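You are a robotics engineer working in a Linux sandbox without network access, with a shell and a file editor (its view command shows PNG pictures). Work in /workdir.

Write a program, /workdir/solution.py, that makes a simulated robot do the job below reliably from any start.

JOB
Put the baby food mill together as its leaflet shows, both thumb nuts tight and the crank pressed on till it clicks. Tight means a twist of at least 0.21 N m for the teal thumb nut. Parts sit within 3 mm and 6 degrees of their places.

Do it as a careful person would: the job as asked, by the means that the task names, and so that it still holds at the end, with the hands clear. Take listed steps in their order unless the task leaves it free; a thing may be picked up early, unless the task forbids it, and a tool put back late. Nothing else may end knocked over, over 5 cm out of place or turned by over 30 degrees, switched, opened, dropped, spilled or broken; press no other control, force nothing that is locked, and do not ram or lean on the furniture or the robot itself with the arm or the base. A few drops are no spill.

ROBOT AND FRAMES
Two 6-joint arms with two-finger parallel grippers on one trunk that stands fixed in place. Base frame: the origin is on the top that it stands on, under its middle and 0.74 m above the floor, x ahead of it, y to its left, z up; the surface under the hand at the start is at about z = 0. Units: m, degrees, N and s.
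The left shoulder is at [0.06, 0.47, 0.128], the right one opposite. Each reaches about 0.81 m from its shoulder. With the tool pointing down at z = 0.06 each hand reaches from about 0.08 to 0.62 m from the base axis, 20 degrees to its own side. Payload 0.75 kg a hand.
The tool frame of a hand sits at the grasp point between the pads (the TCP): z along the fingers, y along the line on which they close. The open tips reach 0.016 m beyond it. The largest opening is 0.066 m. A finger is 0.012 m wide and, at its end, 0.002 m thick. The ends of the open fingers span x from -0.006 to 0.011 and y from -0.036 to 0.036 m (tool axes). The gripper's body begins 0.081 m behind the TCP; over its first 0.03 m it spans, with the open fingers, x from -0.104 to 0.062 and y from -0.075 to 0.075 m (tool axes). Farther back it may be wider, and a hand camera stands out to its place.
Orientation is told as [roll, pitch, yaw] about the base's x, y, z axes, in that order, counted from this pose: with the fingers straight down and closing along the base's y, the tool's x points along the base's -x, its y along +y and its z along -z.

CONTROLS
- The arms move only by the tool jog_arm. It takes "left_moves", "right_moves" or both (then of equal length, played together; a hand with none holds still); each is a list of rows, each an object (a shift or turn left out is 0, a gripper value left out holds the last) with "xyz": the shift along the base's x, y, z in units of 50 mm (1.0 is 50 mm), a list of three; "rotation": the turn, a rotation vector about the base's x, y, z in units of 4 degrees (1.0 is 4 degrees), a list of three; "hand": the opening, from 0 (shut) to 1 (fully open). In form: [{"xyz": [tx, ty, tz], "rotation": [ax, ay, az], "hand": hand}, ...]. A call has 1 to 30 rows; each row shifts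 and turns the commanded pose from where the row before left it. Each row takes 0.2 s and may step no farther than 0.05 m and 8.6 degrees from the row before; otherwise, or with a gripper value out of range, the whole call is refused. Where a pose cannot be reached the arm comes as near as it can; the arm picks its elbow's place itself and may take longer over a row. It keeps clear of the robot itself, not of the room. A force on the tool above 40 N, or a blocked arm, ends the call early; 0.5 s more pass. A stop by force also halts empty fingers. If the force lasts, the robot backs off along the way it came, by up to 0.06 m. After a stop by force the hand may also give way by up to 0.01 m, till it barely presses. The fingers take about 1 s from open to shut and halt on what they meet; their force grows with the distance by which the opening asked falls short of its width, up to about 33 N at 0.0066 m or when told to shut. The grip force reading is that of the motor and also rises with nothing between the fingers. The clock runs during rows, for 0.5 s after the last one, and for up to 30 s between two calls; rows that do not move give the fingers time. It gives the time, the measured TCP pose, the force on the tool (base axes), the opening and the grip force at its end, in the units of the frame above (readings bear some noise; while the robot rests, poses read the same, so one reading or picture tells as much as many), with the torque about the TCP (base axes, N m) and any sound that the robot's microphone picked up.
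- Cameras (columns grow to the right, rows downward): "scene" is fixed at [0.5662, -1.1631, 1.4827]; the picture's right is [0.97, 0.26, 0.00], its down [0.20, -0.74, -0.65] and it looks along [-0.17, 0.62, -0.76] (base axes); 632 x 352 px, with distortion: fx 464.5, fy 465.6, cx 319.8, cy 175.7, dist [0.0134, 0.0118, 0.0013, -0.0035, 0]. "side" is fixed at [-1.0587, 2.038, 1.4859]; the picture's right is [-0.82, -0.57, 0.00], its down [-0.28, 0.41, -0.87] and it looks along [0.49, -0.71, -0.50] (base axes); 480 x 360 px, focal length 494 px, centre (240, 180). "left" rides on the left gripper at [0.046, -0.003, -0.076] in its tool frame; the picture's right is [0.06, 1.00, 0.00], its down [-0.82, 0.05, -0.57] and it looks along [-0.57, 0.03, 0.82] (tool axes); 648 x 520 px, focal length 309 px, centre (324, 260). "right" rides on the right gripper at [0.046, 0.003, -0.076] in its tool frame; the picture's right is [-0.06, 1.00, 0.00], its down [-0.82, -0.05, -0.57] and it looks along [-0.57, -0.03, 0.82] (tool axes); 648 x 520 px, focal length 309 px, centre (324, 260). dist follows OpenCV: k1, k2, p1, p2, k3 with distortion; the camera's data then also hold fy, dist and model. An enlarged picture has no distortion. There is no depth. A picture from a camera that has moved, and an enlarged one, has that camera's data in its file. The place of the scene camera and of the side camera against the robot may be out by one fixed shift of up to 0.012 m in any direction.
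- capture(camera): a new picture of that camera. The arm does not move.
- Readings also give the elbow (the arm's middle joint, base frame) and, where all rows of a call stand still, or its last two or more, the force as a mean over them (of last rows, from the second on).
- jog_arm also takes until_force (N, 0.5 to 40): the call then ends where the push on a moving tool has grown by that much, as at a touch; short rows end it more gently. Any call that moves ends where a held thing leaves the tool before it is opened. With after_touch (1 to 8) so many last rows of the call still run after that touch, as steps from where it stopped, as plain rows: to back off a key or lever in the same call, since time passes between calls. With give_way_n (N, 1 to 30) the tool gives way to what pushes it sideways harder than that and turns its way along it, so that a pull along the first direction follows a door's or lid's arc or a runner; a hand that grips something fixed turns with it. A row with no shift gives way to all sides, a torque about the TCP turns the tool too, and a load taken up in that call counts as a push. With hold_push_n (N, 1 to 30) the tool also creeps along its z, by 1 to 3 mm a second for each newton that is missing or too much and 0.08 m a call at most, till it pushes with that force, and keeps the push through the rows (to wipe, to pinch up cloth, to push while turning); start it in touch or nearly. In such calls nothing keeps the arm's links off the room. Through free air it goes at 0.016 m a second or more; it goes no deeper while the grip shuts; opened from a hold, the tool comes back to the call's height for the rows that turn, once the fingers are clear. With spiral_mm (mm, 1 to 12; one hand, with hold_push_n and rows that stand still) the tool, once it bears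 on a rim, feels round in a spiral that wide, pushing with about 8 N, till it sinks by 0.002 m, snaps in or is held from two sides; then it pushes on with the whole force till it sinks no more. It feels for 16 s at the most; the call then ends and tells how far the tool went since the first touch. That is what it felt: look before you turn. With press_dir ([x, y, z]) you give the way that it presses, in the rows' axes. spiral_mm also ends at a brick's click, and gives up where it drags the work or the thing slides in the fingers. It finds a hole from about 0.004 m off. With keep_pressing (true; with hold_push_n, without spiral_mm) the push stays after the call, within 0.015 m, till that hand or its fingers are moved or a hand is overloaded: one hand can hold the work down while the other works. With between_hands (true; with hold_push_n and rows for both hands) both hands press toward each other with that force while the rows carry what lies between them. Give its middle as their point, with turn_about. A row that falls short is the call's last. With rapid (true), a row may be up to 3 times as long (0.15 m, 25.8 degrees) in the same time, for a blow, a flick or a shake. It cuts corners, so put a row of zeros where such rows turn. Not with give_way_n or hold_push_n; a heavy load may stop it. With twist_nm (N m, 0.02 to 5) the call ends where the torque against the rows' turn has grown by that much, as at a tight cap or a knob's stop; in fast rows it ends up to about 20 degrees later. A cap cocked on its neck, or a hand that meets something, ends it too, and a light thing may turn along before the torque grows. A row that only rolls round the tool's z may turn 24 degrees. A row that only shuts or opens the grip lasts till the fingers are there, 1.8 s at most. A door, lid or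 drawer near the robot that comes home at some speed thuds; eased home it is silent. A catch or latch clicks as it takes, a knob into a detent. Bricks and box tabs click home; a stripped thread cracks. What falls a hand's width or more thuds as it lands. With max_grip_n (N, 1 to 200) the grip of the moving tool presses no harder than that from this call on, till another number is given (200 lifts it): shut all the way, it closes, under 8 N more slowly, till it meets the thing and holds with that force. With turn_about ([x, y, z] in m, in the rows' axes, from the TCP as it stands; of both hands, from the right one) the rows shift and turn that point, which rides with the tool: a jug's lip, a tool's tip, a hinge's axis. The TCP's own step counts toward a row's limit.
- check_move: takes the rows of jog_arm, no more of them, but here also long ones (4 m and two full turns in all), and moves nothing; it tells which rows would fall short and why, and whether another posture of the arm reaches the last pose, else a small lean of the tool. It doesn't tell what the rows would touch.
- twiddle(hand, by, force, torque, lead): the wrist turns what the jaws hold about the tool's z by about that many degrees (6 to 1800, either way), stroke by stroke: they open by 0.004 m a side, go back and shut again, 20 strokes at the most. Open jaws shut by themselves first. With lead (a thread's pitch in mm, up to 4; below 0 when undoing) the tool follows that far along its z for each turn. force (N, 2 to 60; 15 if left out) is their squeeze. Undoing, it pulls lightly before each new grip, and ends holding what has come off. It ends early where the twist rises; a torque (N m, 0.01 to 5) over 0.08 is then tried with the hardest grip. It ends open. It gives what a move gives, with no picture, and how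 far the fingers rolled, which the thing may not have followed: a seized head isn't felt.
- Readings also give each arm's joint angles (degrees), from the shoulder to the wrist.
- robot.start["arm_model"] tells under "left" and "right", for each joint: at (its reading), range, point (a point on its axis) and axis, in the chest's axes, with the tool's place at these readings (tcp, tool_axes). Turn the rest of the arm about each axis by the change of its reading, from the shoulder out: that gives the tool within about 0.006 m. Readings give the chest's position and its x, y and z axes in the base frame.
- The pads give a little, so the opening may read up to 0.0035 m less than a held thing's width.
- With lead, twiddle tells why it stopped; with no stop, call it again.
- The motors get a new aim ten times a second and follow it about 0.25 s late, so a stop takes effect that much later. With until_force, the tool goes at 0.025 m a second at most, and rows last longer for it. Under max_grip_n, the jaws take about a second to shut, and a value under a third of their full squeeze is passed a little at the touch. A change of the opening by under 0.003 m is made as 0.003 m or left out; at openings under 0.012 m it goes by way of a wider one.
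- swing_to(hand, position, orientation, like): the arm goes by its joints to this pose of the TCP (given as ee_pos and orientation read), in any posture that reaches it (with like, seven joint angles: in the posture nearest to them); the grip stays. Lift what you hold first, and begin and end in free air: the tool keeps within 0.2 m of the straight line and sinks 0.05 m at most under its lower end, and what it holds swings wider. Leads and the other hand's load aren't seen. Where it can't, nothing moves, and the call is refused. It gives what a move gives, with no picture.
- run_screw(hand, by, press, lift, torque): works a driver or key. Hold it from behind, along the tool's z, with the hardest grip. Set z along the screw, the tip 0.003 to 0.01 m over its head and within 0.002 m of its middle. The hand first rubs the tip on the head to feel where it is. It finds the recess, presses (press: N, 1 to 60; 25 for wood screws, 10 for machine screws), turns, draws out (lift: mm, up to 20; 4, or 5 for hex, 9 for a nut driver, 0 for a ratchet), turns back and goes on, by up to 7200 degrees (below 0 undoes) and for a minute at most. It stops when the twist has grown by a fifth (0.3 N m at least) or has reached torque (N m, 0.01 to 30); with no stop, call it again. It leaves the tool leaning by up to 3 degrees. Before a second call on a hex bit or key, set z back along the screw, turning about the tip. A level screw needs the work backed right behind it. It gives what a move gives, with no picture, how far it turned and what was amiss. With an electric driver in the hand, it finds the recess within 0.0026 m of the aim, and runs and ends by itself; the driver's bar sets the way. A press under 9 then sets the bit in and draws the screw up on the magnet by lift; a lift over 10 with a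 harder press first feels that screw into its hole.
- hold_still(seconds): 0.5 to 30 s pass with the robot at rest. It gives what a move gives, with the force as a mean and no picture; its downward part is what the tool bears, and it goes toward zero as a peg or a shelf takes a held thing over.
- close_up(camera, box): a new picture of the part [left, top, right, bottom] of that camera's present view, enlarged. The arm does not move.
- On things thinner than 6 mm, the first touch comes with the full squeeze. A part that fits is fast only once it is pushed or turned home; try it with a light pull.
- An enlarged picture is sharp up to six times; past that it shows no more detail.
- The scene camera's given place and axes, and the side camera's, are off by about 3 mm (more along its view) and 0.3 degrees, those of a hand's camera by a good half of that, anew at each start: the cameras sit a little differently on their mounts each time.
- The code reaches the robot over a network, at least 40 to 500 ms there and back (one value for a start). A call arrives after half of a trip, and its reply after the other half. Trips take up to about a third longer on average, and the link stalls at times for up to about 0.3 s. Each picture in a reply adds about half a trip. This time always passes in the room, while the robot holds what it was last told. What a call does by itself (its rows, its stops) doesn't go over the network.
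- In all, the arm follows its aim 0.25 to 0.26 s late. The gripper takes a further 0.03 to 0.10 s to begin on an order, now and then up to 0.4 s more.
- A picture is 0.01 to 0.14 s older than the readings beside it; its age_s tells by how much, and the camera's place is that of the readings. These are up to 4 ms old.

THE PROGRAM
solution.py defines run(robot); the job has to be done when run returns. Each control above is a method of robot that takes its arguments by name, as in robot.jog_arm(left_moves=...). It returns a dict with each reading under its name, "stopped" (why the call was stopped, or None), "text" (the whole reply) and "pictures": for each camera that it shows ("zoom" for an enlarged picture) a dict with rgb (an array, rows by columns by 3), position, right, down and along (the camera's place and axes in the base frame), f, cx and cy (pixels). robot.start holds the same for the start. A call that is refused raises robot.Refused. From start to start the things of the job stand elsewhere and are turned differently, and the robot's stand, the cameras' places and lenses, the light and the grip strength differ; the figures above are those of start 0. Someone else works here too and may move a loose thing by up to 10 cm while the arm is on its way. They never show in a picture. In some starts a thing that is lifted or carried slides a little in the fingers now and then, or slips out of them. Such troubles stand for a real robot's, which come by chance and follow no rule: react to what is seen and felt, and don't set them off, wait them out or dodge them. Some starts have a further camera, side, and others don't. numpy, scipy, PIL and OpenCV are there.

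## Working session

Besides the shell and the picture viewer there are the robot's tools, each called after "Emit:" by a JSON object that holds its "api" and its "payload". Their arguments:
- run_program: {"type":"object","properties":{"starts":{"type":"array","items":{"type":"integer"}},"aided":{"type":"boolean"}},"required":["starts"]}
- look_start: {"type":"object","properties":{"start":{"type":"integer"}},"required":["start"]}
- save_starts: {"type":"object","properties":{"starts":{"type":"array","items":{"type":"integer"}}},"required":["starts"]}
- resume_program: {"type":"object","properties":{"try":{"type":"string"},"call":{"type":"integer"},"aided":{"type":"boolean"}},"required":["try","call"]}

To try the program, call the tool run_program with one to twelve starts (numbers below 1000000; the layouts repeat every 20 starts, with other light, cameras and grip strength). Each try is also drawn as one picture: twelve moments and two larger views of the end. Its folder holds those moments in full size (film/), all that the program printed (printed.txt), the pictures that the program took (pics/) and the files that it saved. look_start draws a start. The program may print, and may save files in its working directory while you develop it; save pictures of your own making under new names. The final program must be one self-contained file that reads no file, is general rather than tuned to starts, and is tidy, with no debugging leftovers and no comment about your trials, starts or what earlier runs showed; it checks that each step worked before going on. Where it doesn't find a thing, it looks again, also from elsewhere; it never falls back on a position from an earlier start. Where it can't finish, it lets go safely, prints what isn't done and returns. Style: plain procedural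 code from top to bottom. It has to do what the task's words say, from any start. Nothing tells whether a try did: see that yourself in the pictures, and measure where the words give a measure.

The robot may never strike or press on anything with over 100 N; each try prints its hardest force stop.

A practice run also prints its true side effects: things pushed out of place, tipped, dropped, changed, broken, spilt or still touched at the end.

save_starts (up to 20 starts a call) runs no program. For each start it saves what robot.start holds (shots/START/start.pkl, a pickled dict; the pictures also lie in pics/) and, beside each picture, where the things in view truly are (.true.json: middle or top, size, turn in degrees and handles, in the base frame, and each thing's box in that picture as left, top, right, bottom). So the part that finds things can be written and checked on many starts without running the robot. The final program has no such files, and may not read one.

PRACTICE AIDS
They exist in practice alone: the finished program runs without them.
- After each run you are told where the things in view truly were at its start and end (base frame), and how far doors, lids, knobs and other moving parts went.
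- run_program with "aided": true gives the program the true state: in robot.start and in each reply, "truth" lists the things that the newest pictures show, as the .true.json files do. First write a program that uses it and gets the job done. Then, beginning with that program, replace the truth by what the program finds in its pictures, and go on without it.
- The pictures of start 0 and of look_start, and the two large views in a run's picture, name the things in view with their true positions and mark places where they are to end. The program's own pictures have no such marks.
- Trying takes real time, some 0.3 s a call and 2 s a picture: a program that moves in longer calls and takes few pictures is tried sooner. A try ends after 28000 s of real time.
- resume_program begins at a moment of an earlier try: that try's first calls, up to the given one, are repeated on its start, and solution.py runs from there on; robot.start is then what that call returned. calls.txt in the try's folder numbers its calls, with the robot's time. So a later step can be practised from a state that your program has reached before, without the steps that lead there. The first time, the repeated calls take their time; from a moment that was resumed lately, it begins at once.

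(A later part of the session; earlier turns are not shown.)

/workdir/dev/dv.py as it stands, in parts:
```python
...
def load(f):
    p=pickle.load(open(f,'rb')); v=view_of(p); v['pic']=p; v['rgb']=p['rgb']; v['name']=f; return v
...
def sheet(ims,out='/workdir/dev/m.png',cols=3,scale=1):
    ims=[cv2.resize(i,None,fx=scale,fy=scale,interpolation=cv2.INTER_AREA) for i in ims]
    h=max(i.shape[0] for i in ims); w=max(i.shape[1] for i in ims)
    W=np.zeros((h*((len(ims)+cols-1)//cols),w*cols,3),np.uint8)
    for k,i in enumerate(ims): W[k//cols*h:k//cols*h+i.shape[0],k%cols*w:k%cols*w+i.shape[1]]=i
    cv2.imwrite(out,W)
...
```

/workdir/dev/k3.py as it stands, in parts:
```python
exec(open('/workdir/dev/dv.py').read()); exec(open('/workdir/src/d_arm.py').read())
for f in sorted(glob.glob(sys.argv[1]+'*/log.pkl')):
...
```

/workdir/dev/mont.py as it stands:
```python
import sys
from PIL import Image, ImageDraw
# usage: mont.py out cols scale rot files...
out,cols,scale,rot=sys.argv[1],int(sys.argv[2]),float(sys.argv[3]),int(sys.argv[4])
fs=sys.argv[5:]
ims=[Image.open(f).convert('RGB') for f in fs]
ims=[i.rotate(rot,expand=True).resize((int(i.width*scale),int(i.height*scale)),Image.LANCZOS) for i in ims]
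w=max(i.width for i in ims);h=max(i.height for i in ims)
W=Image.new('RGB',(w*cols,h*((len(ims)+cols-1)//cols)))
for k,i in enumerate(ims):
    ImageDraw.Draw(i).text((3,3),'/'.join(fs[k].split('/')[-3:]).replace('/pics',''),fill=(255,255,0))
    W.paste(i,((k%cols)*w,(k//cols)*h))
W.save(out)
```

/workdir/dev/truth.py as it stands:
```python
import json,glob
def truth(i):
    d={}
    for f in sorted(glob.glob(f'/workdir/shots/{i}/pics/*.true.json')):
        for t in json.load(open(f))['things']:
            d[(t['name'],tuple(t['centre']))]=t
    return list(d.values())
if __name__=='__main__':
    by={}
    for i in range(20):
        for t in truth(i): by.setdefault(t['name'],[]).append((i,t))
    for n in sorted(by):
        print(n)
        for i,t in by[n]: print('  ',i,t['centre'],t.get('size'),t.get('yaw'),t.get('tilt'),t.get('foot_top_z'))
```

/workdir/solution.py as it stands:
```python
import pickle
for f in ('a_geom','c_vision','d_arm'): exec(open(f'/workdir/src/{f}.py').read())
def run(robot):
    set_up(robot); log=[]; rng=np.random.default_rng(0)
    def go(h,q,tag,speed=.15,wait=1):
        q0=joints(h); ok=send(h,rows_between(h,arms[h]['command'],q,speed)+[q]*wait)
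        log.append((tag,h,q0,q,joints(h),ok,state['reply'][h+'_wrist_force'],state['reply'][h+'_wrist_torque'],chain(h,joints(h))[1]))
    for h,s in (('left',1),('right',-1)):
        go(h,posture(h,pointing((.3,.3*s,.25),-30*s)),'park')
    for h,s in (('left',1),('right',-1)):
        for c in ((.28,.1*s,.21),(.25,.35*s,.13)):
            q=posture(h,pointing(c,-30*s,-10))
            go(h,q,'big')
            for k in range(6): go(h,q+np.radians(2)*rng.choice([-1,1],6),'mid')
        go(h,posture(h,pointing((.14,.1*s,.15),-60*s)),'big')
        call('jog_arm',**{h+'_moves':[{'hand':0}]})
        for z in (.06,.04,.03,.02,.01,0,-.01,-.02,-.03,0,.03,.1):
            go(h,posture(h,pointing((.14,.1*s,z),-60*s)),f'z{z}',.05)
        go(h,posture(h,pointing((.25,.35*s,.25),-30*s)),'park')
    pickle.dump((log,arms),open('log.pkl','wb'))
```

View /workdir/start0/pics/000_scene.png

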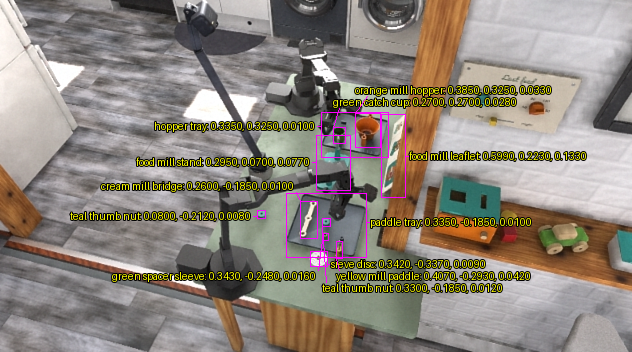

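```bash
cd /workdir; ls runs/006_start0 runs/004_start17 runs/007_start0; python dev/truth.py | head -240 | cut -c1-110
```

```text
runs/004_start17:
bridge_35.pkl
bridge_35.png
bridge_top.pkl
bridge_top.png
calls.txt
crank_60.pkl
crank_60.png
crank_top.pkl
crank_top.png
cup_top.pkl
cup_top.png
film
film.png
hop_45.pkl
hop_45.png
hop_top.pkl
hop_top.png
l10.pkl
l10.png
l11.pkl
l11.png
l9.pkl
l9.png
nut_35.pkl
nut_35.png
nut_top.pkl
nut_top.png
paddle_40.pkl
paddle_40.png
paddle_top.pkl
paddle_top.png
pics
post_30.pkl
post_30.png
printed.txt
sieve_30.pkl
sieve_30.png
sieve_top.pkl
sieve_top.png
sleeve_30.pkl
sleeve_30.png
sleeve_top.pkl
sleeve_top.png
solution.py
stand_30.pkl
stand_30.png
stand_top.pkl
stand_top.png

runs/006_start0:
calls.txt
film
film.png
fl000.pkl
fl000.png
fl015.pkl
fl015.png
fl040.pkl
fl040.png
fl070.pkl
fl070.png
fl100.pkl
fl100.png
flz000.pkl
flz000.png
flz015.pkl
flz015.png
flz040.pkl
flz040.png
flz070.pkl
flz070.png
flz100.pkl
flz100.png
gA.pkl
gA.png
gB.pkl
gB.png
pics
printed.txt
sl00.pkl
sl00.png
sl01.pkl
sl01.png
sl02.pkl
sl02.png
sl03.pkl
sl03.png
sl04.pkl
sl04.png
sl05.pkl
sl05.png
sl06.pkl
sl06.png
sl07.pkl
sl07.png
sl08.pkl
sl08.png
sl09.pkl
sl09.png
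sl10.pkl
sl10.png
sl11.pkl
sl11.png
sl12.pkl
sl12.png
solution.py
sr00.pkl
sr00.png
sr01.pkl
sr01.png
sr02.pkl
sr02.png
sr03.pkl
sr03.png
sr04.pkl
sr04.png
sr05.pkl
sr05.png
sr06.pkl
sr06.png
sr07.pkl
sr07.png

runs/007_start0:
calls.txt
cr00.pkl
cr00.png
cr01.pkl
cr01.png
cr02.pkl
cr02.png
cr03.pkl
cr03.png
cr04.pkl
cr04.png
cr05.pkl
cr05.png
cr06.pkl
cr06.png
film
film.png
gA.pkl
gA.png
gB.pkl
gB.png
gC.pkl
gC.png
gD.pkl
gD.png
pics
printed.txt
solution.py
cake tray
   14 [0.295, -0.275, -0.164] [0.15, 0.28, 0.012] -90.0 0 [-0.17, -0.158]
   18 [0.245, -0.325, -0.164] [0.15, 0.28, 0.012] -90.0 0 [-0.17, -0.158]
cream mill bridge
   0 [0.26, -0.185, 0.01] [0.17, 0.026, 0.012] -90.0 0 [0.004, 0.016]
   1 [0.26, -0.235, 0.01] [0.17, 0.026, 0.012] -90.0 0 [0.004, 0.016]
   2 [0.21, -0.235, 0.01] [0.17, 0.026, 0.012] -90.0 0 [0.004, 0.016]
   3 [0.311, -0.261, 0.01] [0.17, 0.026, 0.012] -18.0 0 [0.004, 0.016]
   4 [0.26, -0.185, 0.01] [0.17, 0.026, 0.012] -90.0 0 [0.004, 0.016]
   5 [0.26, -0.251, 0.01] [0.17, 0.026, 0.012] -90.0 0 [0.004, 0.016]
   6 [0.26, -0.185, 0.01] [0.17, 0.026, 0.012] -90.0 0 [0.004, 0.016]
   7 [0.21, -0.235, 0.01] [0.17, 0.026, 0.012] -90.0 0 [0.004, 0.016]
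   8 [0.26, -0.185, 0.01] [0.17, 0.026, 0.012] -90.0 0 [0.004, 0.016]
   9 [0.26, -0.185, 0.01] [0.17, 0.026, 0.012] -90.0 0 [0.004, 0.016]
   10 [0.21, -0.235, 0.01] [0.17, 0.026, 0.012] -90.0 0 [0.004, 0.016]
   11 [0.26, -0.235, 0.01] [0.17, 0.026, 0.012] -90.0 0 [0.004, 0.016]
   12 [0.26, -0.185, 0.01] [0.17, 0.026, 0.012] -90.0 0 [0.004, 0.016]
   13 [0.064, -0.233, 0.006] [0.17, 0.026, 0.012] 76.0 0 [0.0, 0.012]
   14 [0.26, -0.185, 0.01] [0.17, 0.026, 0.012] -90.0 0 [0.004, 0.016]
   15 [0.21, -0.235, 0.01] [0.17, 0.026, 0.012] -90.0 0 [0.004, 0.016]
   16 [0.26, -0.185, 0.01] [0.17, 0.026, 0.012] -90.0 0 [0.004, 0.016]
   17 [0.294, -0.276, 0.01] [0.17, 0.026, 0.012] 176.0 0 [0.004, 0.016]
   18 [0.21, -0.235, 0.01] [0.17, 0.026, 0.012] -90.0 0 [0.004, 0.016]
   19 [0.26, -0.185, 0.01] [0.17, 0.026, 0.012] -90.0 0 [0.004, 0.016]
food mill leaflet
   0 [0.599, 0.223, 0.133] [0.42, 0.193, 0.265] -88.0 0 [0.0, 0.265]
   1 [0.588, 0.139, 0.133] [0.42, 0.193, 0.265] -88.0 0 [0.0, 0.265]
   2 [0.546, 0.174, 0.133] [0.42, 0.193, 0.265] -89.0 0 [0.0, 0.265]
   3 [0.599, 0.18, 0.133] [0.42, 0.193, 0.265] -93.0 0 [0.0, 0.265]
   4 [0.608, 0.194, 0.133] [0.42, 0.193, 0.265] -91.0 0 [0.0, 0.265]
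   5 [0.587, 0.136, 0.133] [0.42, 0.193, 0.265] -92.0 0 [0.0, 0.265]
   6 [0.588, 0.181, 0.133] [0.42, 0.193, 0.265] -91.0 0 [0.0, 0.265]
   7 [0.543, 0.17, 0.133] [0.42, 0.193, 0.265] -87.0 0 [0.0, 0.265]
   8 [0.59, 0.243, 0.133] [0.42, 0.193, 0.265] -94.0 0 [0.0, 0.265]
   9 [0.577, 0.18, 0.133] [0.42, 0.193, 0.265] -90.0 0 [0.0, 0.265]
   10 [0.533, 0.149, 0.133] [0.42, 0.193, 0.265] -90.0 0 [0.0, 0.265]
   11 [0.592, 0.145, 0.133] [0.42, 0.193, 0.265] -87.0 0 [0.0, 0.265]
   12 [0.594, 0.187, 0.133] [0.42, 0.193, 0.265] -92.0 0 [0.0, 0.265]
   13 [0.534, 0.128, 0.133] [0.42, 0.193, 0.265] -90.0 0 [0.0, 0.265]
   14 [0.598, 0.193, 0.133] [0.42, 0.193, 0.265] -91.0 0 [0.0, 0.265]
   15 [0.537, 0.148, 0.133] [0.42, 0.193, 0.265] -89.0 0 [0.0, 0.265]
   16 [0.598, 0.197, 0.133] [0.42, 0.193, 0.265] -94.0 0 [0.0, 0.265]
   17 [0.578, 0.217, 0.133] [0.42, 0.193, 0.265] -90.0 0 [0.0, 0.265]
   18 [0.55, 0.207, 0.133] [0.42, 0.193, 0.265] -93.0 0 [0.0, 0.265]
   19 [0.594, 0.204, 0.133] [0.42, 0.193, 0.265] -86.0 0 [0.0, 0.265]
food mill stand
   0 [0.295, 0.07, 0.077] [0.2, 0.11, 0.154] -90.0 0 [0.0, 0.154]
   1 [0.295, 0.02, 0.077] [0.2, 0.11, 0.154] -90.0 0 [0.0, 0.154]
   2 [0.245, 0.02, 0.077] [0.2, 0.11, 0.154] -90.0 0 [0.0, 0.154]
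   3 [0.295, 0.07, 0.077] [0.2, 0.11, 0.154] -90.0 0 [0.0, 0.154]
   4 [0.295, 0.07, 0.077] [0.2, 0.11, 0.154] -90.0 0 [0.0, 0.154]
   5 [0.295, 0.02, 0.077] [0.2, 0.11, 0.154] -90.0 0 [0.0, 0.154]
   6 [0.295, 0.07, 0.077] [0.2, 0.11, 0.154] -90.0 0 [0.0, 0.154]
   7 [0.245, 0.02, 0.077] [0.2, 0.11, 0.154] -90.0 0 [0.0, 0.154]
   8 [0.295, 0.07, 0.077] [0.2, 0.11, 0.154] -90.0 0 [0.0, 0.154]
   9 [0.295, 0.07, 0.077] [0.2, 0.11, 0.154] -90.0 0 [0.0, 0.154]
   10 [0.245, 0.02, 0.077] [0.2, 0.11, 0.154] -90.0 0 [0.0, 0.154]
   11 [0.295, 0.02, 0.077] [0.2, 0.11, 0.154] -90.0 0 [0.0, 0.154]
   12 [0.295, 0.07, 0.077] [0.2, 0.11, 0.154] -90.0 0 [0.0, 0.154]
   13 [0.245, 0.02, 0.077] [0.2, 0.11, 0.154] -90.0 0 [0.0, 0.154]
   14 [0.295, 0.07, 0.077] [0.2, 0.11, 0.154] -90.0 0 [0.0, 0.154]
   15 [0.245, 0.02, 0.077] [0.2, 0.11, 0.154] -90.0 0 [0.0, 0.154]
   16 [0.295, 0.07, 0.077] [0.2, 0.11, 0.154] -90.0 0 [0.0, 0.154]
   17 [0.295, 0.07, 0.077] [0.2, 0.11, 0.154] -90.0 0 [0.0, 0.154]
   18 [0.245, 0.02, 0.077] [0.2, 0.11, 0.154] -90.0 0 [0.0, 0.154]
   19 [0.295, 0.07, 0.077] [0.2, 0.11, 0.154] -90.0 0 [0.0, 0.154]
green catch cup
   0 [0.27, 0.27, 0.028] [0.054, 0.054, 0.048] -90.0 0 [0.004, 0.052]
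   1 [0.277, 0.432, 0.024] [0.054, 0.054, 0.048] -123.0 0 [0.0, 0.048]
   2 [0.22, 0.22, 0.028] [0.054, 0.054, 0.048] -90.0 0 [0.004, 0.052]
   3 [0.27, 0.27, 0.028] [0.054, 0.054, 0.048] -90.0 0 [0.004, 0.052]
   4 [0.277, 0.479, 0.024] [0.054, 0.054, 0.048] -114.0 0 [0.0, 0.048]
   5 [0.27, 0.22, 0.028] [0.054, 0.054, 0.048] -90.0 0 [0.004, 0.052]
   6 [0.27, 0.27, 0.028] [0.054, 0.054, 0.048] -90.0 0 [0.004, 0.052]
   7 [0.22, 0.22, 0.028] [0.054, 0.054, 0.048] -90.0 0 [0.004, 0.052]
   8 [0.27, 0.27, 0.028] [0.054, 0.054, 0.048] -90.0 0 [0.004, 0.052]
   9 [0.27, 0.27, 0.028] [0.054, 0.054, 0.048] -90.0 0 [0.004, 0.052]
   10 [0.22, 0.22, 0.028] [0.054, 0.054, 0.048] -90.0 0 [0.004, 0.052]
   11 [0.27, 0.22, 0.028] [0.054, 0.054, 0.048] -90.0 0 [0.004, 0.052]
   12 [0.294, 0.474, 0.024] [0.054, 0.054, 0.048] -10.0 0 [0.0, 0.048]
   13 [0.225, 0.24, 0.028] [0.054, 0.054, 0.048] -90.0 0 [0.004, 0.052]
   14 [0.27, 0.27, 0.028] [0.054, 0.054, 0.048] -90.0 0 [0.004, 0.052]
   15 [0.22, 0.22, 0.028] [0.054, 0.054, 0.048] -90.0 0 [0.004, 0.052]
   16 [0.27, 0.27, 0.028] [0.054, 0.054, 0.048] -90.0 0 [0.004, 0.052]
   17 [0.27, 0.27, 0.028] [0.054, 0.054, 0.048] -90.0 0 [0.004, 0.052]
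   18 [0.22, 0.22, 0.028] [0.054, 0.054, 0.048] -90.0 0 [0.004, 0.052]
   19 [0.27, 0.27, 0.028] [0.054, 0.054, 0.048] -90.0 0 [0.004, 0.052]
green spacer sleeve
   0 [0.343, -0.248, 0.016] [0.018, 0.018, 0.025] 99.0 0 [0.004, 0.029]
   1 [0.396, -0.325, 0.016] [0.018, 0.018, 0.025] -18.0 0 [0.004, 0.029]
   2 [0.311, -0.348, 0.017] [0.018, 0.018, 0.025] 45.0 0 [0.005, 0.03]
   3 [0.223, -0.13, 0.016] [0.018, 0.018, 0.025] -89.0 0 [0.004, 0.029]
   4 [0.372, -0.243, 0.016] [0.018, 0.018, 0.025] -74.0 0 [0.004, 0.029]
   5 [0.307, -0.212, 0.016] [0.018, 0.018, 0.025] -160.0 0 [0.004, 0.029]
   6 [0.33, -0.125, 0.016] [0.018, 0.018, 0.025] -90.0 0 [0.004, 0.029]
   7 [0.317, -0.289, 0.016] [0.018, 0.018, 0.025] 135.0 0 [0.004, 0.029]
   8 [0.391, -0.328, 0.012] [0.018, 0.018, 0.025] -159.0 0 [0.0, 0.025]
   9 [0.433, -0.274, 0.016] [0.018, 0.018, 0.025] -55.0 0 [0.004, 0.029]
   10 [0.36, -0.25, 0.016] [0.018, 0.018, 0.025] 38.0 0 [0.004, 0.029]
   11 [0.445, -0.262, 0.016] [0.018, 0.018, 0.025] -113.0 0 [0.004, 0.029]
   12 [0.432, -0.337, 0.012] [0.018, 0.018, 0.025] 152.0 0 [0.0, 0.025]
   13 [0.292, -0.224, 0.016] [0.018, 0.018, 0.025] 120.0 0 [0.004, 0.029]
   14 [0.418, -0.204, 0.016] [0.018, 0.018, 0.025] 70.0 0 [0.004, 0.029]
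   15 [0.402, -0.28, 0.016] [0.018, 0.018, 0.025] 117.0 0 [0.004, 0.029]
   16 [0.483, -0.16, 0.012] [0.018, 0.018, 0.025] -103.0 0 [0.0, 0.025]
   17 [0.386, -0.224, 0.016] [0.018, 0.018, 0.025] -92.0 0 [0.004, 0.029]
   18 [0.289, -0.312, 0.016] [0.018, 0.018, 0.025] 104.0 0 [0.004, 0.029]
   19 [0.383, -0.334, 0.012] [0.018, 0.018, 0.025] 140.0 0 [0.0, 0.025]
hopper tray
   0 [0.335, 0.325, 0.01] [0.23, 0.26, 0.02] -90.0 0 [0.0, 0.02]
   1 [0.335, 0.275, 0.01] [0.23, 0.26, 0.02] -90.0 0 [0.0, 0.02]
   2 [0.285, 0.275, 0.01] [0.23, 0.26, 0.02] -90.0 0 [0.0, 0.02]
   3 [0.335, 0.325, 0.01] [0.23, 0.26, 0.02] -90.0 0 [0.0, 0.02]
   4 [0.335, 0.325, 0.01] [0.23, 0.26, 0.02] -90.0 0 [0.0, 0.02]
   5 [0.335, 0.275, 0.01] [0.23, 0.26, 0.02] -90.0 0 [0.0, 0.02]
   6 [0.335, 0.325, 0.01] [0.23, 0.26, 0.02] -90.0 0 [0.0, 0.02]
   7 [0.285, 0.275, 0.01] [0.23, 0.26, 0.02] -90.0 0 [0.0, 0.02]
   8 [0.335, 0.325, 0.01] [0.23, 0.26, 0.02] -90.0 0 [0.0, 0.02]
   9 [0.335, 0.325, 0.01] [0.23, 0.26, 0.02] -90.0 0 [0.0, 0.02]
   10 [0.285, 0.275, 0.01] [0.23, 0.26, 0.02] -90.0 0 [0.0, 0.02]
   11 [0.335, 0.275, 0.01] [0.23, 0.26, 0.02] -90.0 0 [0.0, 0.02]
   12 [0.335, 0.325, 0.01] [0.23, 0.26, 0.02] -90.0 0 [0.0, 0.02]
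   13 [0.29, 0.295, 0.01] [0.23, 0.26, 0.02] -90.0 0 [0.0, 0.02]
   14 [0.335, 0.325, 0.01] [0.23, 0.26, 0.02] -90.0 0 [0.0, 0.02]
   15 [0.285, 0.275, 0.01] [0.23, 0.26, 0.02] -90.0 0 [0.0, 0.02]
   16 [0.335, 0.325, 0.01] [0.23, 0.26, 0.02] -90.0 0 [0.0, 0.02]
   17 [0.335, 0.325, 0.01] [0.23, 0.26, 0.02] -90.0 0 [0.0, 0.02]
   18 [0.285, 0.275, 0.01] [0.23, 0.26, 0.02] -90.0 0 [0.0, 0.02]
   19 [0.335, 0.325, 0.01] [0.23, 0.26, 0.02] -90.0 0 [0.0, 0.02]
orange mill hopper
   0 [0.385, 0.325, 0.033] [0.165, 0.105, 0.057] -90.0 0 [0.004, 0.061]
   1 [0.385, 0.275, 0.033] [0.165, 0.105, 0.057] -90.0 0 [0.004, 0.061]
   2 [0.367, 0.338, 0.033] [0.165, 0.105, 0.057] -85.0 0 [0.004, 0.061]
   3 [0.385, 0.325, 0.033] [0.165, 0.105, 0.057] -90.0 0 [0.004, 0.061]
   4 [0.385, 0.325, 0.033] [0.165, 0.105, 0.057] -90.0 0 [0.004, 0.061]
   5 [0.385, 0.275, 0.033] [0.165, 0.105, 0.057] -90.0 0 [0.004, 0.061]
   6 [0.385, 0.325, 0.033] [0.165, 0.105, 0.057] -90.0 0 [0.004, 0.061]
   7 [0.335, 0.275, 0.033] [0.165, 0.105, 0.057] -90.0 0 [0.004, 0.061]
   8 [0.385, 0.325, 0.033] [0.165, 0.105, 0.057] -90.0 0 [0.004, 0.061]
   9 [0.385, 0.325, 0.033] [0.165, 0.105, 0.057] -90.0 0 [0.004, 0.061]
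   10 [0.335, 0.275, 0.033] [0.165, 0.105, 0.057] -90.0 0 [0.004, 0.061]
   11 [0.385, 0.275, 0.033] [0.165, 0.105, 0.057] -90.0 0 [0.004, 0.061]
   12 [0.385, 0.325, 0.033] [0.165, 0.105, 0.057] -90.0 0 [0.004, 0.061]
   13 [0.34, 0.295, 0.033] [0.165, 0.105, 0.057] -90.0 0 [0.004, 0.061]
   14 [0.385, 0.325, 0.033] [0.165, 0.105, 0.057] -90.0 0 [0.004, 0.061]
   15 [0.364, 0.272, 0.033] [0.165, 0.105, 0.057] -84.0 0 [0.004, 0.061]
   16 [0.385, 0.325, 0.033] [0.165, 0.105, 0.057] -90.0 0 [0.004, 0.061]
   17 [0.385, 0.325, 0.033] [0.165, 0.105, 0.057] -90.0 0 [0.004, 0.061]
   18 [0.335, 0.275, 0.033] [0.165, 0.105, 0.057] -90.0 0 [0.004, 0.061]
   19 [0.385, 0.325, 0.033] [0.165, 0.105, 0.057] -90.0 0 [0.004, 0.061]
paddle tray
   0 [0.335, -0.185, 0.01] [0.23, 0.26, 0.02] -90.0 0 [0.0, 0.02]
   1 [0.335, -0.235, 0.01] [0.23, 0.26, 0.02] -90.0 0 [0.0, 0.02]
   2 [0.285, -0.235, 0.01] [0.23, 0.26, 0.02] -90.0 0 [0.0, 0.02]
   3 [0.335, -0.185, 0.01] [0.23, 0.26, 0.02] -90.0 0 [0.0, 0.02]
   4 [0.335, -0.185, 0.01] [0.23, 0.26, 0.02] -90.0 0 [0.0, 0.02]
   5 [0.335, -0.251, 0.01] [0.23, 0.26, 0.02] -90.0 0 [0.0, 0.02]
   6 [0.335, -0.185, 0.01] [0.23, 0.26, 0.02] -90.0 0 [0.0, 0.02]
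   7 [0.285, -0.235, 0.01] [0.23, 0.26, 0.02] -90.0 0 [0.0, 0.02]
   8 [0.335, -0.185, 0.01] [0.23, 0.26, 0.02] -90.0 0 [0.0, 0.02]
   9 [0.335, -0.185, 0.01] [0.23, 0.26, 0.02] -90.0 0 [0.0, 0.02]
   10 [0.285, -0.235, 0.01] [0.23, 0.26, 0.02] -90.0 0 [0.0, 0.02]
   11 [0.335, -0.235, 0.01] [0.23, 0.26, 0.02] -90.0 0 [0.0, 0.02]
   12 [0.335, -0.185, 0.01] [0.23, 0.26, 0.02] -90.0 0 [0.0, 0.02]
   13 [0.285, -0.235, 0.01] [0.23, 0.26, 0.02] -90.0 0 [0.0, 0.02]
   14 [0.335, -0.185, 0.01] [0.23, 0.26, 0.02] -90.0 0 [0.0, 0.02]
   15 [0.285, -0.235, 0.01] [0.23, 0.26, 0.02] -90.0 0 [0.0, 0.02]
   16 [0.335, -0.185, 0.01] [0.23, 0.26, 0.02] -90.0 0 [0.0, 0.02]
   17 [0.335, -0.185, 0.01] [0.23, 0.26, 0.02] -90.0 0 [0.0, 0.02]
   18 [0.285, -0.235, 0.01] [0.23, 0.26, 0.02] -90.0 0 [0.0, 0.02]
   19 [0.335, -0.185, 0.01] [0.23, 0.26, 0.02] -90.0 0 [0.0, 0.02]
pizza box
   14 [0.295, 0.202, -0.168] [0.173, 0.183, 0.003] 180.0 0 [-0.17, -0.167]
   18 [0.245, 0.152, -0.168] [0.173, 0.183, 0.003] 180.0 0 [-0.17, -0.167]
pizza box lid
   14 [0.295, -0.025, -0.168] None None None None
   18 [0.245, -0.075, -0.168] None None None None
red mill crank
   0 [0.228, 0.437, 0.017] [0.056, 0.025, 0.045] 125.0 90 [0.004, 0.03]
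   1 [0.22, 0.31, 0.017] [0.056, 0.025, 0.045] -161.0 90 [0.004, 0.03]
   2 [0.21, 0.38, 0.017] [0.056, 0.025, 0.045] 91.0 90 [0.004, 0.03]
   3 [0.253, 0.365, 0.014] [0.056, 0.025, 0.045] 88.0 90 [-0.001, 0.03]
   4 [0.23, 0.371, 0.014] [0.056, 0.025, 0.045] -72.0 90 [-0.001, 0.03]
   5 [0.291, 0.325, 0.014] [0.056, 0.025, 0.045] 137.0 90 [-0.001, 0.03]
   6 [0.216, 0.479, 0.01] [0.056, 0.025, 0.045] 4.0 90 [-0.005, 0.026]
   7 [0.181, 0.348, 0.014] [0.056, 0.025, 0.045] -87.0 90 [-0.001, 0.03]
   8 [0.221, 0.449, 0.015] [0.056, 0.025, 0.045] -42.0 90 [-0.002, 0.032]
   9 [0.279, 0.444, 0.016] [0.056, 0.025, 0.045] -107.0 92 [-0.004, 0.037]
   10 [0.229, 0.435, 0.01] [0.056, 0.025, 0.045] -163.0 90 [-0.005, 0.026]
   11 [0.272, 0.434, 0.01] [0.056, 0.025, 0.045] 20.0 90 [-0.005, 0.026]
   12 [0.249, 0.386, 0.014] [0.056, 0.025, 0.045] 49.0 90 [-0.001, 0.03]
   13 [0.225, 0.349, 0.027] [0.056, 0.025, 0.045] -90.0 0 [0.004, 0.049]
   14 [0.283, 0.353, 0.014] [0.056, 0.025, 0.045] 59.0 90 [-0.001, 0.03]
   15 [0.18, 0.313, 0.017] [0.056, 0.025, 0.045] 152.0 90 [0.004, 0.03]
   16 [0.218, 0.459, 0.01] [0.056, 0.025, 0.045] 27.0 90 [-0.005, 0.026]
   17 [0.27, 0.379, 0.027] [0.056, 0.025, 0.045] -90.0 0 [0.004, 0.049]
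   18 [0.212, 0.312, 0.014] [0.056, 0.025, 0.045] 158.0 90 [-0.001, 0.03]
   19 [0.295, 0.476, 0.01] [0.056, 0.025, 0.045] -4.0 90 [-0.005, 0.026]
sieve disc
   0 [0.342, -0.337, 0.009] [0.062, 0.062, 0.017] 27.0 0 [0.0, 0.017]
   1 [0.367, -0.259, 0.013] [0.062, 0.062, 0.017] -88.0 0 [0.004, 0.021]
   2 [0.358, -0.204, 0.013] [0.062, 0.062, 0.017] 136.0 0 [0.004, 0.021]
   3 [0.405, -0.13, 0.013] [0.062, 0.062, 0.017] -90.0 0 [0.004, 0.021]
   4 [0.405, -0.13, 0.013] [0.062, 0.062, 0.017] -90.0 0 [0.004, 0.021]
   5 [0.405, -0.195, 0.013] [0.062, 0.062, 0.017] -90.0 0 [0.004, 0.021]
   6 [0.421, -0.125, 0.013] [0.062, 0.062, 0.017] 30.0 0 [0.004, 0.021]
   7 [0.355, -0.18, 0.013] [0.062, 0.062, 0.017] -90.0 0 [0.004, 0.021]
   8 [0.388, -0.128, 0.013] [0.062, 0.062, 0.017] -171.0 0 [0.004, 0.021]
   9 [0.405, -0.13, 0.013] [0.062, 0.062, 0.017] -90.0 0 [0.004, 0.021]
   10 [0.355, -0.18, 0.013] [0.062, 0.062, 0.017] -90.0 0 [0.004, 0.021]
   11 [0.405, -0.18, 0.013] [0.062, 0.062, 0.017] -90.0 0 [0.004, 0.021]
   12 [0.405, -0.13, 0.013] [0.062, 0.062, 0.017] -90.0 0 [0.004, 0.021]
   13 [0.355, -0.18, 0.013] [0.062, 0.062, 0.017] -90.0 0 [0.004, 0.021]
   14 [0.405, -0.13, 0.013] [0.062, 0.062, 0.017] -90.0 0 [0.004, 0.021]
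   15 [0.317, -0.384, 0.009] [0.062, 0.062, 0.017] 75.0 0 [0.0, 0.017]
   16 [0.405, -0.13, 0.013] [0.062, 0.062, 0.017] -90.0 0 [0.004, 0.021]
   17 [0.429, -0.16, 0.013] [0.062, 0.062, 0.017] 76.0 0 [0.004, 0.021]
   18 [0.394, -0.389, 0.009] [0.062, 0.062, 0.017] -19.0 0 [0.0, 0.017]
   19 [0.405, -0.13, 0.013] [0.062, 0.062, 0.017] -90.0 0 [0.004, 0.021]
teal thumb nut
   0 [0.33, -0.185, 0.012] [0.03, 0.03, 0.016] -90.0 0 [0.004, 0.02]
   0 [0.08, -0.212, 0.008] [0.03, 0.03, 0.016] -130.0 0 [0.0, 0.016]
   1 [0.106, -0.264, 0.008] [0.03, 0.03, 0.016] 98.0 0 [0.0, 0.016]
   1 [0.321, -0.37, 0.008] [0.03, 0.03, 0.016] 167.0 0 [0.0, 0.016]
   2 [0.073, -0.293, 0.008] [0.03, 0.03, 0.016] 34.0 0 [0.0, 0.016]
   2 [0.261, -0.315, 0.012] [0.03, 0.03, 0.016] 170.0 0 [0.004, 0.02]
   3 [0.301, -0.188, 0.012] [0.03, 0.03, 0.016] -113.0 0 [0.004, 0.02]
   3 [0.302, -0.359, 0.008] [0.03, 0.03, 0.016] 135.0 0 [0.0, 0.016]
   4 [0.33, -0.185, 0.012] [0.03, 0.03, 0.016] -90.0 0 [0.004, 0.02]
   4 [0.301, -0.33, 0.008] [0.03, 0.03, 0.016] 118.0 0 [0.0, 0.016]
   5 [0.33, -0.25, 0.012] [0.03, 0.03, 0.016] -90.0 0 [0.004, 0.02]
   5 [0.326, -0.334, 0.012] [0.03, 0.03, 0.016] -75.0 0 [0.004, 0.02]
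   6 [0.33, -0.185, 0.012] [0.03, 0.03, 0.016] -90.0 0 [0.004, 0.02]
   6 [0.33, -0.245, 0.012] [0.03, 0.03, 0.016] -90.0 0 [0.004, 0.02]
   7 [0.28, -0.235, 0.012] [0.03, 0.03, 0.016] -90.0 0 [0.004, 0.02]
   7 [0.262, -0.315, 0.012] [0.03, 0.03, 0.016] -44.0 0 [0.004, 0.02]
   8 [0.237, -0.331, 0.008] [0.03, 0.03, 0.016] -180.0 0 [0.0, 0.016]
   8 [0.128, -0.195, 0.008] [0.03, 0.03, 0.016] 37.0 0 [0.0, 0.016]
   9 [0.33, -0.185, 0.012] [0.03, 0.03, 0.016] -90.0 0 [0.004, 0.02]
   9 [0.301, -0.339, 0.008] [0.03, 0.03, 0.016] -59.0 0 [0.0, 0.016]Exception ignored on flushing sys.stdout:
BrokenPipeError: [Errno 32] Broken pipe
```

```bash
cd /workdir; python dev/mont.py dev/m.png 3 0.75 0 runs/006_start0/fl{100,040,000}.png runs/006_start0/flz{100,040,000}.png; python dev/truth.py 2>/dev/null| tail -55 | cut -c1-110
```

```text
   3 [0.301, -0.188, 0.012] [0.03, 0.03, 0.016] -113.0 0 [0.004, 0.02]
   3 [0.302, -0.359, 0.008] [0.03, 0.03, 0.016] 135.0 0 [0.0, 0.016]
   4 [0.33, -0.185, 0.012] [0.03, 0.03, 0.016] -90.0 0 [0.004, 0.02]
   4 [0.301, -0.33, 0.008] [0.03, 0.03, 0.016] 118.0 0 [0.0, 0.016]
   5 [0.33, -0.25, 0.012] [0.03, 0.03, 0.016] -90.0 0 [0.004, 0.02]
   5 [0.326, -0.334, 0.012] [0.03, 0.03, 0.016] -75.0 0 [0.004, 0.02]
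   6 [0.33, -0.185, 0.012] [0.03, 0.03, 0.016] -90.0 0 [0.004, 0.02]
   6 [0.33, -0.245, 0.012] [0.03, 0.03, 0.016] -90.0 0 [0.004, 0.02]
   7 [0.28, -0.235, 0.012] [0.03, 0.03, 0.016] -90.0 0 [0.004, 0.02]
   7 [0.262, -0.315, 0.012] [0.03, 0.03, 0.016] -44.0 0 [0.004, 0.02]
   8 [0.237, -0.331, 0.008] [0.03, 0.03, 0.016] -180.0 0 [0.0, 0.016]
   8 [0.128, -0.195, 0.008] [0.03, 0.03, 0.016] 37.0 0 [0.0, 0.016]
   9 [0.33, -0.185, 0.012] [0.03, 0.03, 0.016] -90.0 0 [0.004, 0.02]
   9 [0.301, -0.339, 0.008] [0.03, 0.03, 0.016] -59.0 0 [0.0, 0.016]
   10 [0.28, -0.383, 0.008] [0.03, 0.03, 0.016] -171.0 0 [0.0, 0.016]
   10 [0.28, -0.295, 0.012] [0.03, 0.03, 0.016] -90.0 0 [0.004, 0.02]
   11 [0.33, -0.235, 0.012] [0.03, 0.03, 0.016] -90.0 0 [0.004, 0.02]
   11 [0.097, -0.241, 0.008] [0.03, 0.03, 0.016] -92.0 0 [0.0, 0.016]
   12 [0.155, -0.175, 0.008] [0.03, 0.03, 0.016] -122.0 0 [0.0, 0.016]
   12 [0.295, -0.337, 0.008] [0.03, 0.03, 0.016] -112.0 0 [0.0, 0.016]
   13 [0.242, -0.383, 0.008] [0.03, 0.03, 0.016] -105.0 0 [0.0, 0.016]
   13 [0.198, -0.251, 0.012] [0.03, 0.03, 0.016] -134.0 0 [0.004, 0.02]
   14 [0.093, -0.186, 0.008] [0.03, 0.03, 0.016] -118.0 0 [0.0, 0.016]
   14 [0.33, -0.245, 0.012] [0.03, 0.03, 0.016] -90.0 0 [0.004, 0.02]
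   15 [0.28, -0.235, 0.012] [0.03, 0.03, 0.016] -90.0 0 [0.004, 0.02]
   15 [0.056, -0.226, 0.008] [0.03, 0.03, 0.016] -27.0 0 [0.0, 0.016]
   16 [0.317, -0.177, 0.012] [0.03, 0.03, 0.016] 101.0 0 [0.004, 0.02]
   16 [0.33, -0.245, 0.012] [0.03, 0.03, 0.016] -90.0 0 [0.004, 0.02]
   17 [0.33, -0.185, 0.012] [0.03, 0.03, 0.016] -90.0 0 [0.004, 0.02]
   17 [0.307, -0.332, 0.008] [0.03, 0.03, 0.016] -63.0 0 [0.0, 0.016]
   18 [0.276, -0.388, 0.008] [0.03, 0.03, 0.016] 9.0 0 [0.0, 0.016]
   18 [0.101, -0.252, 0.008] [0.03, 0.03, 0.016] 25.0 0 [0.0, 0.016]
   19 [0.33, -0.185, 0.012] [0.03, 0.03, 0.016] -90.0 0 [0.004, 0.02]
   19 [0.332, -0.335, 0.008] [0.03, 0.03, 0.016] -99.0 0 [0.0, 0.016]
yellow mill paddle
   0 [0.407, -0.293, 0.042] [0.056, 0.018, 0.076] -91.0 0 [0.004, 0.08]
   1 [0.413, -0.385, 0.038] [0.056, 0.018, 0.076] -96.0 0 [0.0, 0.076]
   2 [0.434, -0.373, 0.038] [0.056, 0.018, 0.076] -102.0 0 [0.0, 0.076]
   3 [0.47, -0.299, 0.038] [0.056, 0.018, 0.076] 45.0 0 [0.0, 0.076]
   4 [0.462, -0.349, 0.038] [0.056, 0.018, 0.076] -69.0 0 [0.0, 0.076]
   5 [0.454, -0.33, 0.042] [0.056, 0.018, 0.076] 79.0 0 [0.004, 0.08]
   6 [0.428, -0.293, 0.042] [0.056, 0.018, 0.076] -126.0 0 [0.004, 0.08]
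   7 [0.382, -0.314, 0.042] [0.056, 0.018, 0.076] -119.0 0 [0.004, 0.08]
   8 [0.435, -0.216, 0.042] [0.056, 0.018, 0.076] 125.0 0 [0.004, 0.08]
   9 [0.407, -0.321, 0.009] [0.056, 0.018, 0.076] 80.0 99 [-0.014, 0.031]
   10 [0.426, -0.344, 0.007] [0.056, 0.018, 0.076] -31.0 96 [-0.01, 0.024]
   11 [0.343, -0.385, 0.038] [0.056, 0.018, 0.076] 16.0 0 [0.0, 0.076]
   12 [0.472, -0.249, 0.036] [0.056, 0.018, 0.076] 7.0 35 [-0.004, 0.076]
   13 [0.385, -0.282, 0.042] [0.056, 0.018, 0.076] 130.0 0 [0.004, 0.08]
   14 [0.357, -0.31, 0.038] [0.056, 0.018, 0.076] 166.0 0 [0.0, 0.076]
   15 [0.353, -0.182, 0.042] [0.056, 0.018, 0.076] -8.0 0 [0.004, 0.08]
   16 [0.451, -0.221, 0.042] [0.056, 0.018, 0.076] 98.0 0 [0.004, 0.08]
   17 [0.497, -0.353, 0.007] [0.056, 0.018, 0.076] 32.0 96 [-0.01, 0.024]
   18 [0.4, -0.297, 0.042] [0.056, 0.018, 0.076] 66.0 0 [0.004, 0.08]
   19 [0.391, -0.263, 0.042] [0.056, 0.018, 0.076] 162.0 0 [0.004, 0.08]
```

View /workdir/dev/m.png

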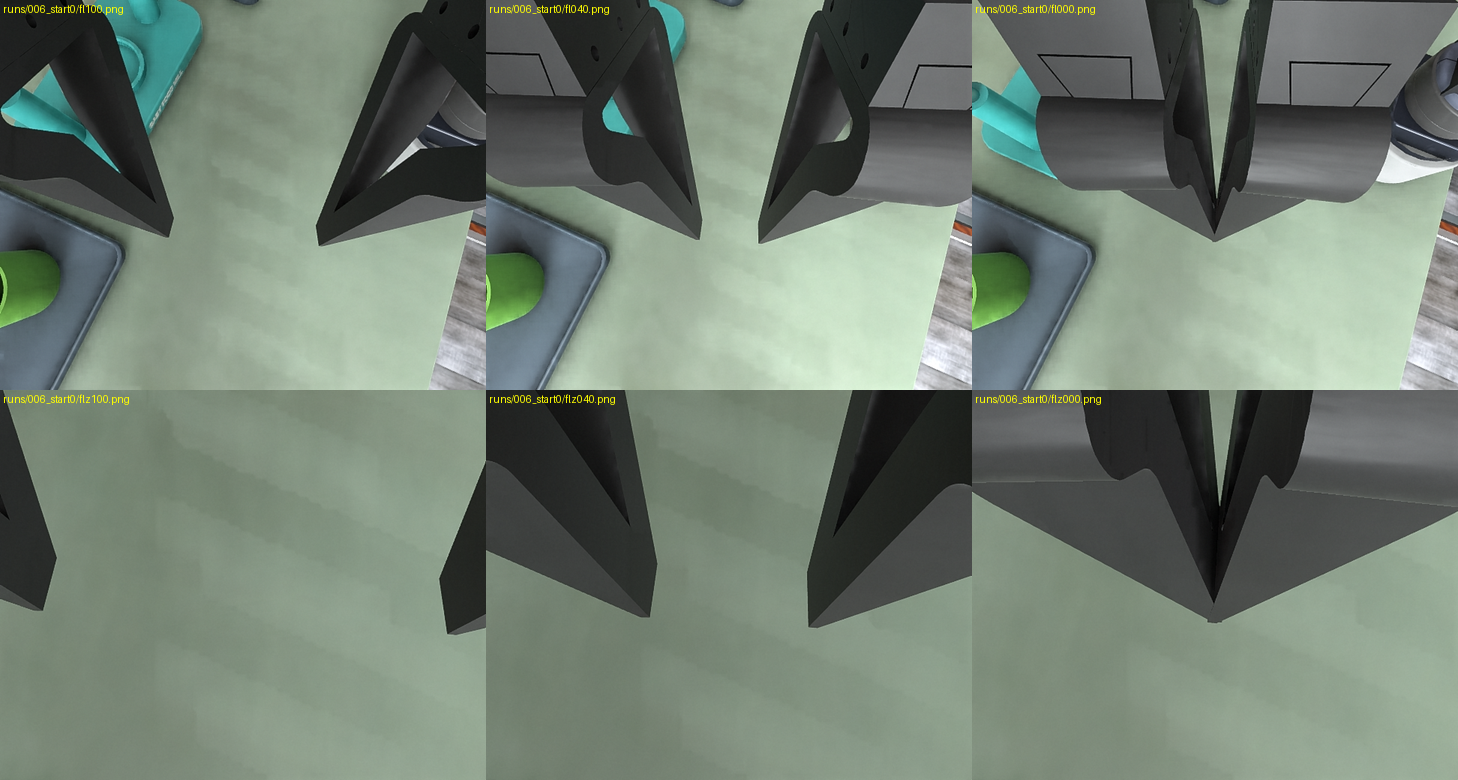

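```bash
cd /workdir; python dev/mont.py dev/m.png 3 0.8 0 runs/007_start0/g{A,B,C,D}.png runs/006_start0/g{A,B}.png; cat runs/007_start0/solution.py; python - <<'E'
import pickle
for t in ('000','015','040','070','100'):
    p=pickle.load(open(f'runs/006_start0/fl{t}.pkl','rb')); print(t,p['read']['left_grip_width'],p['f'],p['cx'],p['cy'])
E
```

```text
import numpy as np, cv2, pickle, time
from scipy.spatial.transform import Rotation as Rot
R0=np.diag([-1.,1.,-1.])
S={'cmd':{},'log':[]}
def ori(r,p,y): return Rot.from_euler('xyz',[r,p,y],degrees=True).as_matrix()@R0
def pose(h):
    r=S['last']; return np.array(r[h+'_ee_pos'],float), ori(*r[h+'_orientation'])
def init(robot):
    S['robot']=robot; S['last']=robot.start
    for h in ('left','right'): S['cmd'][h]=pose(h)
def call(name,**k):
    r=getattr(S['robot'],name)(**k)
    if 'left_ee_pos' in r: S['last']=r
    return r
def rows_to(p0,R0_,p1,R1,hand=None,step=0.03,astep=6):
    rv=Rot.from_matrix(R1@R0_.T).as_rotvec(degrees=True); d=np.array(p1)-p0
    n=int(max(1,np.ceil(np.linalg.norm(d)/step),np.ceil(np.linalg.norm(rv)/astep)))
    rows=[{'xyz':list(d/n/0.05),'rotation':list(rv/n/4)} for _ in range(n)]
    if hand is not None:
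        for r in rows: r['hand']=hand
    return rows
def go(h,p,R,hand=None,**k):
    p0,Rc=S['cmd'][h]
    rows=rows_to(p0,Rc,p,R,hand)+[{}]*2
    S['cmd'][h]=(np.array(p,float),R)
    while rows:
        r=call('jog_arm',**{h+'_moves':rows[:30]},**k); rows=rows[30:]
        if r['stopped']:
            S['cmd'][h]=pose(h); print(h,'->',np.round(p,4),'got',r[h+'_ee_pos'],r[h+'_orientation'],r['stopped']); break
    return r
def grip(h,w):
    return call('jog_arm',**{h+'_moves':[{'hand':w}]})
def project(pic,P):
    d=np.atleast_2d(P)-pic['position']
    z=d@pic['along']
    return np.c_[pic['cx']+pic['f']*(d@pic['right'])/z, pic['cy']+pic['f']*(d@pic['down'])/z]
def camat(h):
    p,R=pose(h); s=1 if h=='left' else -1
    al=np.array([-0.57,0.03*s,0.82]); al/=np.linalg.norm(al)
    ri=np.array([0.06*s,1,0.]); ri-=al*(ri@al); ri/=np.linalg.norm(ri); dn=np.cross(al,ri)
    return dict(position=p+R@[0.046,-0.003*s,-0.076],right=R@ri,down=R@dn,along=R@al,f=309.4,cx=324,cy=260)
def keep(h,pic,tag):
    pic=dict(pic); pic['hand']=h; pic['read']={k:v for k,v in S['last'].items() if k not in('pictures','text')}
    pickle.dump(pic,open(tag+'.pkl','wb')); cv2.imwrite(tag+'.png',pic['rgb'][::-1,::-1,::-1]); return pic
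def snap(h,tag): return keep(h,call('capture',camera=h)['pictures'][h],tag)
def zoom(h,P,w,tag):
    c=camat(h); u,v=project(c,P)[0]; dist=(np.array(P)-c['position'])@c['along']
    a=min(324,max(54,w/2/dist*c['f'])); b=a*520/648
    u=np.clip(u,a,648-a); v=np.clip(v,b,520-b)
    r=call('close_up',camera=h,box=[int(u-a),int(v-b),int(u+a),int(v+b)])
    return keep(h,r['pictures']['zoom'],tag)
def aim(h,P,dist,el,az,off=12,roll=0):
    s=1 if h=='left' else -1
    d=np.array([np.cos(np.radians(el))*np.cos(np.radians(az)),np.cos(np.radians(el))*np.sin(np.radians(az)),-np.sin(np.radians(el))])
    R=Rot.from_rotvec(d*roll,degrees=True).as_matrix()@ori(0,el-90+off,az)
    go(h,np.array(P)-d*dist-R@[0.046,-0.003*s,-0.076],R)
def run(robot):
    init(robot)
    st=[t for t in robot.start['truth'] if 'stand' in t['name']][0]['centre']
    cr=[t for t in robot.start['truth'] if 'crank' in t['name']][0]; P=np.array(cr['centre'])
    k=0
    for el,az,d,roll in [(88,0,.18,0),(88,-90,.18,0),(88,90,.18,0),(60,35,.2,0),(60,-90,.2,0),(55,100,.2,0),(60,-145,.2,0)]:
        aim('left',P,d,el,az,roll=roll); zoom('left',P,0.12,f'cr{k:02d}'); k+=1
        print(S['last']['left_joint angles'])
    go('left',[0.25,0.33,0.2],ori(0,0,-40))
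    go('left',[0.14,0.12,0.16],ori(0,0,0))
    go('right',[0.14,-0.22,0.2],ori(0,-70,90))
    zoom('right',[0.16,0.12,0.24],0.27,'gA')
    go('left',[0.14,0.12,0.16],ori(0,0,-90))
    zoom('right',[0.14,0.12,0.24],0.27,'gB')
    grip('left',0.2)
    zoom('right',[0.14,0.12,0.21],0.17,'gC')
    go('left',[0.14,0.12,0.16],ori(0,0,0))
    zoom('right',[0.14,0.12,0.21],0.17,'gD')
    r=call('jog_arm',right_moves=[{'xyz':[0,0,-0.2]}]*22,until_force=4); print(r['text'])
000 0.0 309.4 324.0 260.0
015 0.0101 309.4 324.0 260.0
040 0.0259 309.4 324.0 260.0
070 0.0461 309.4 324.0 260.0
100 0.066 309.4 324.0 260.0
```

View /workdir/dev/m.png

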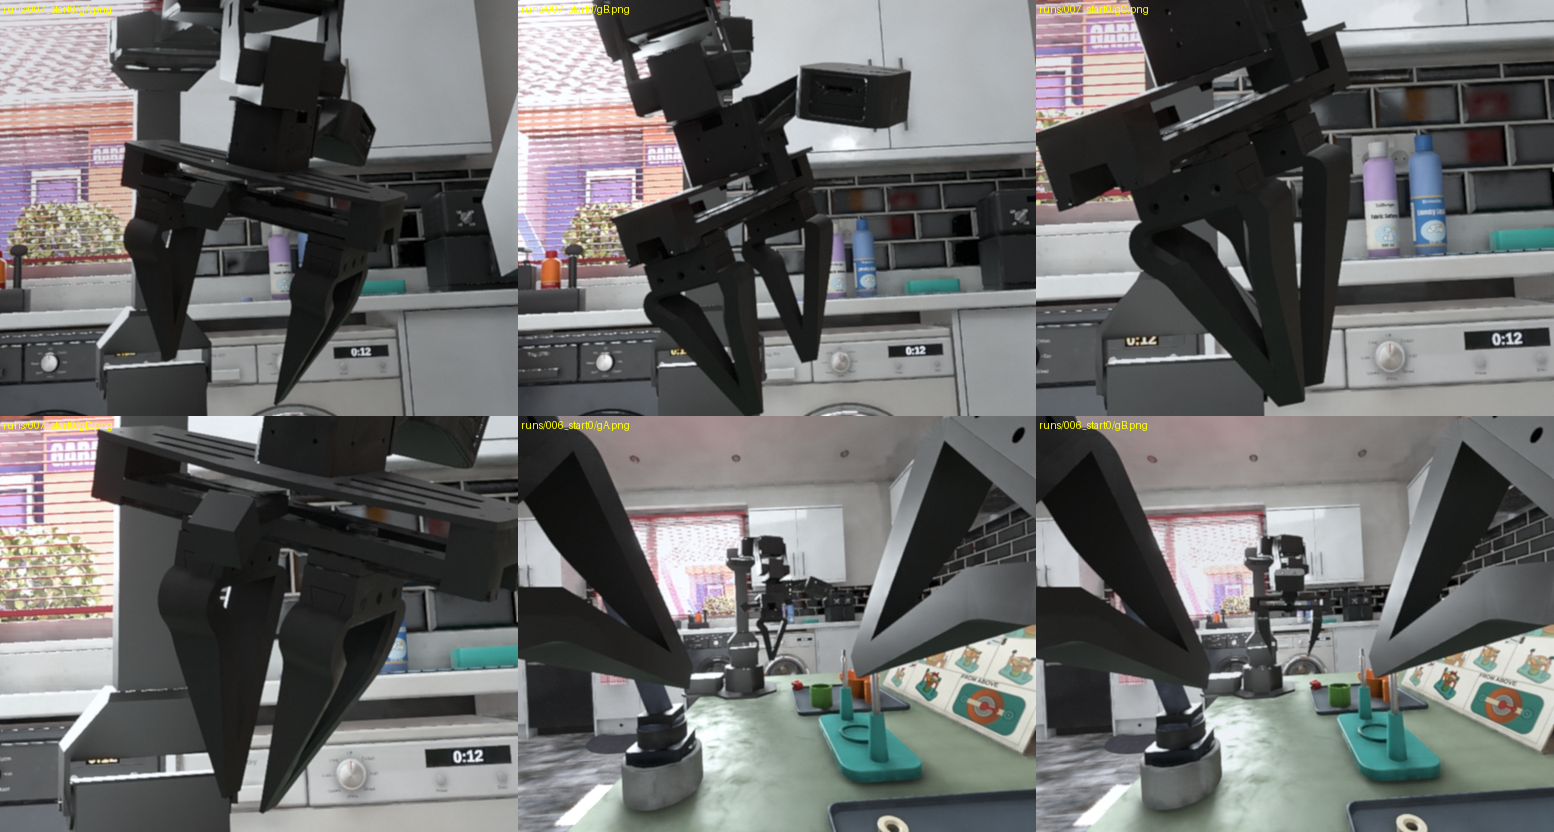

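```bash
cd /workdir; cat > dev/g1.py <<'E'
exec(open('/workdir/dev/dv.py').read())
ims=[]
for t in ('100','070','040'):
    p=pickle.load(open(f'runs/006_start0/fl{t}.pkl','rb'))
    im=(255*(p['rgb'][190:520,324:648,::-1]/255.)**.55).astype(np.uint8)
    im=cv2.resize(im,None,fx=2,fy=2,interpolation=cv2.INTER_CUBIC)
    for u in range(340,648,20):
        cv2.line(im,((u-324)*2,0),((u-324)*2,6 if u%100 else 660),(0,0,255),1)
        if u%40==0: cv2.putText(im,str(u),((u-324)*2-14,18),0,.4,(0,0,255))
    for v in range(200,520,20):
        cv2.line(im,(0,(v-190)*2),(6 if v%100 else 660,(v-190)*2),(0,0,255),1); cv2.putText(im,str(v),(8,(v-190)*2+4),0,.4,(0,0,255))
    ims.append(im)
sheet(ims,cols=3)
E
python dev/g1.py
```

```text
(no output)
```

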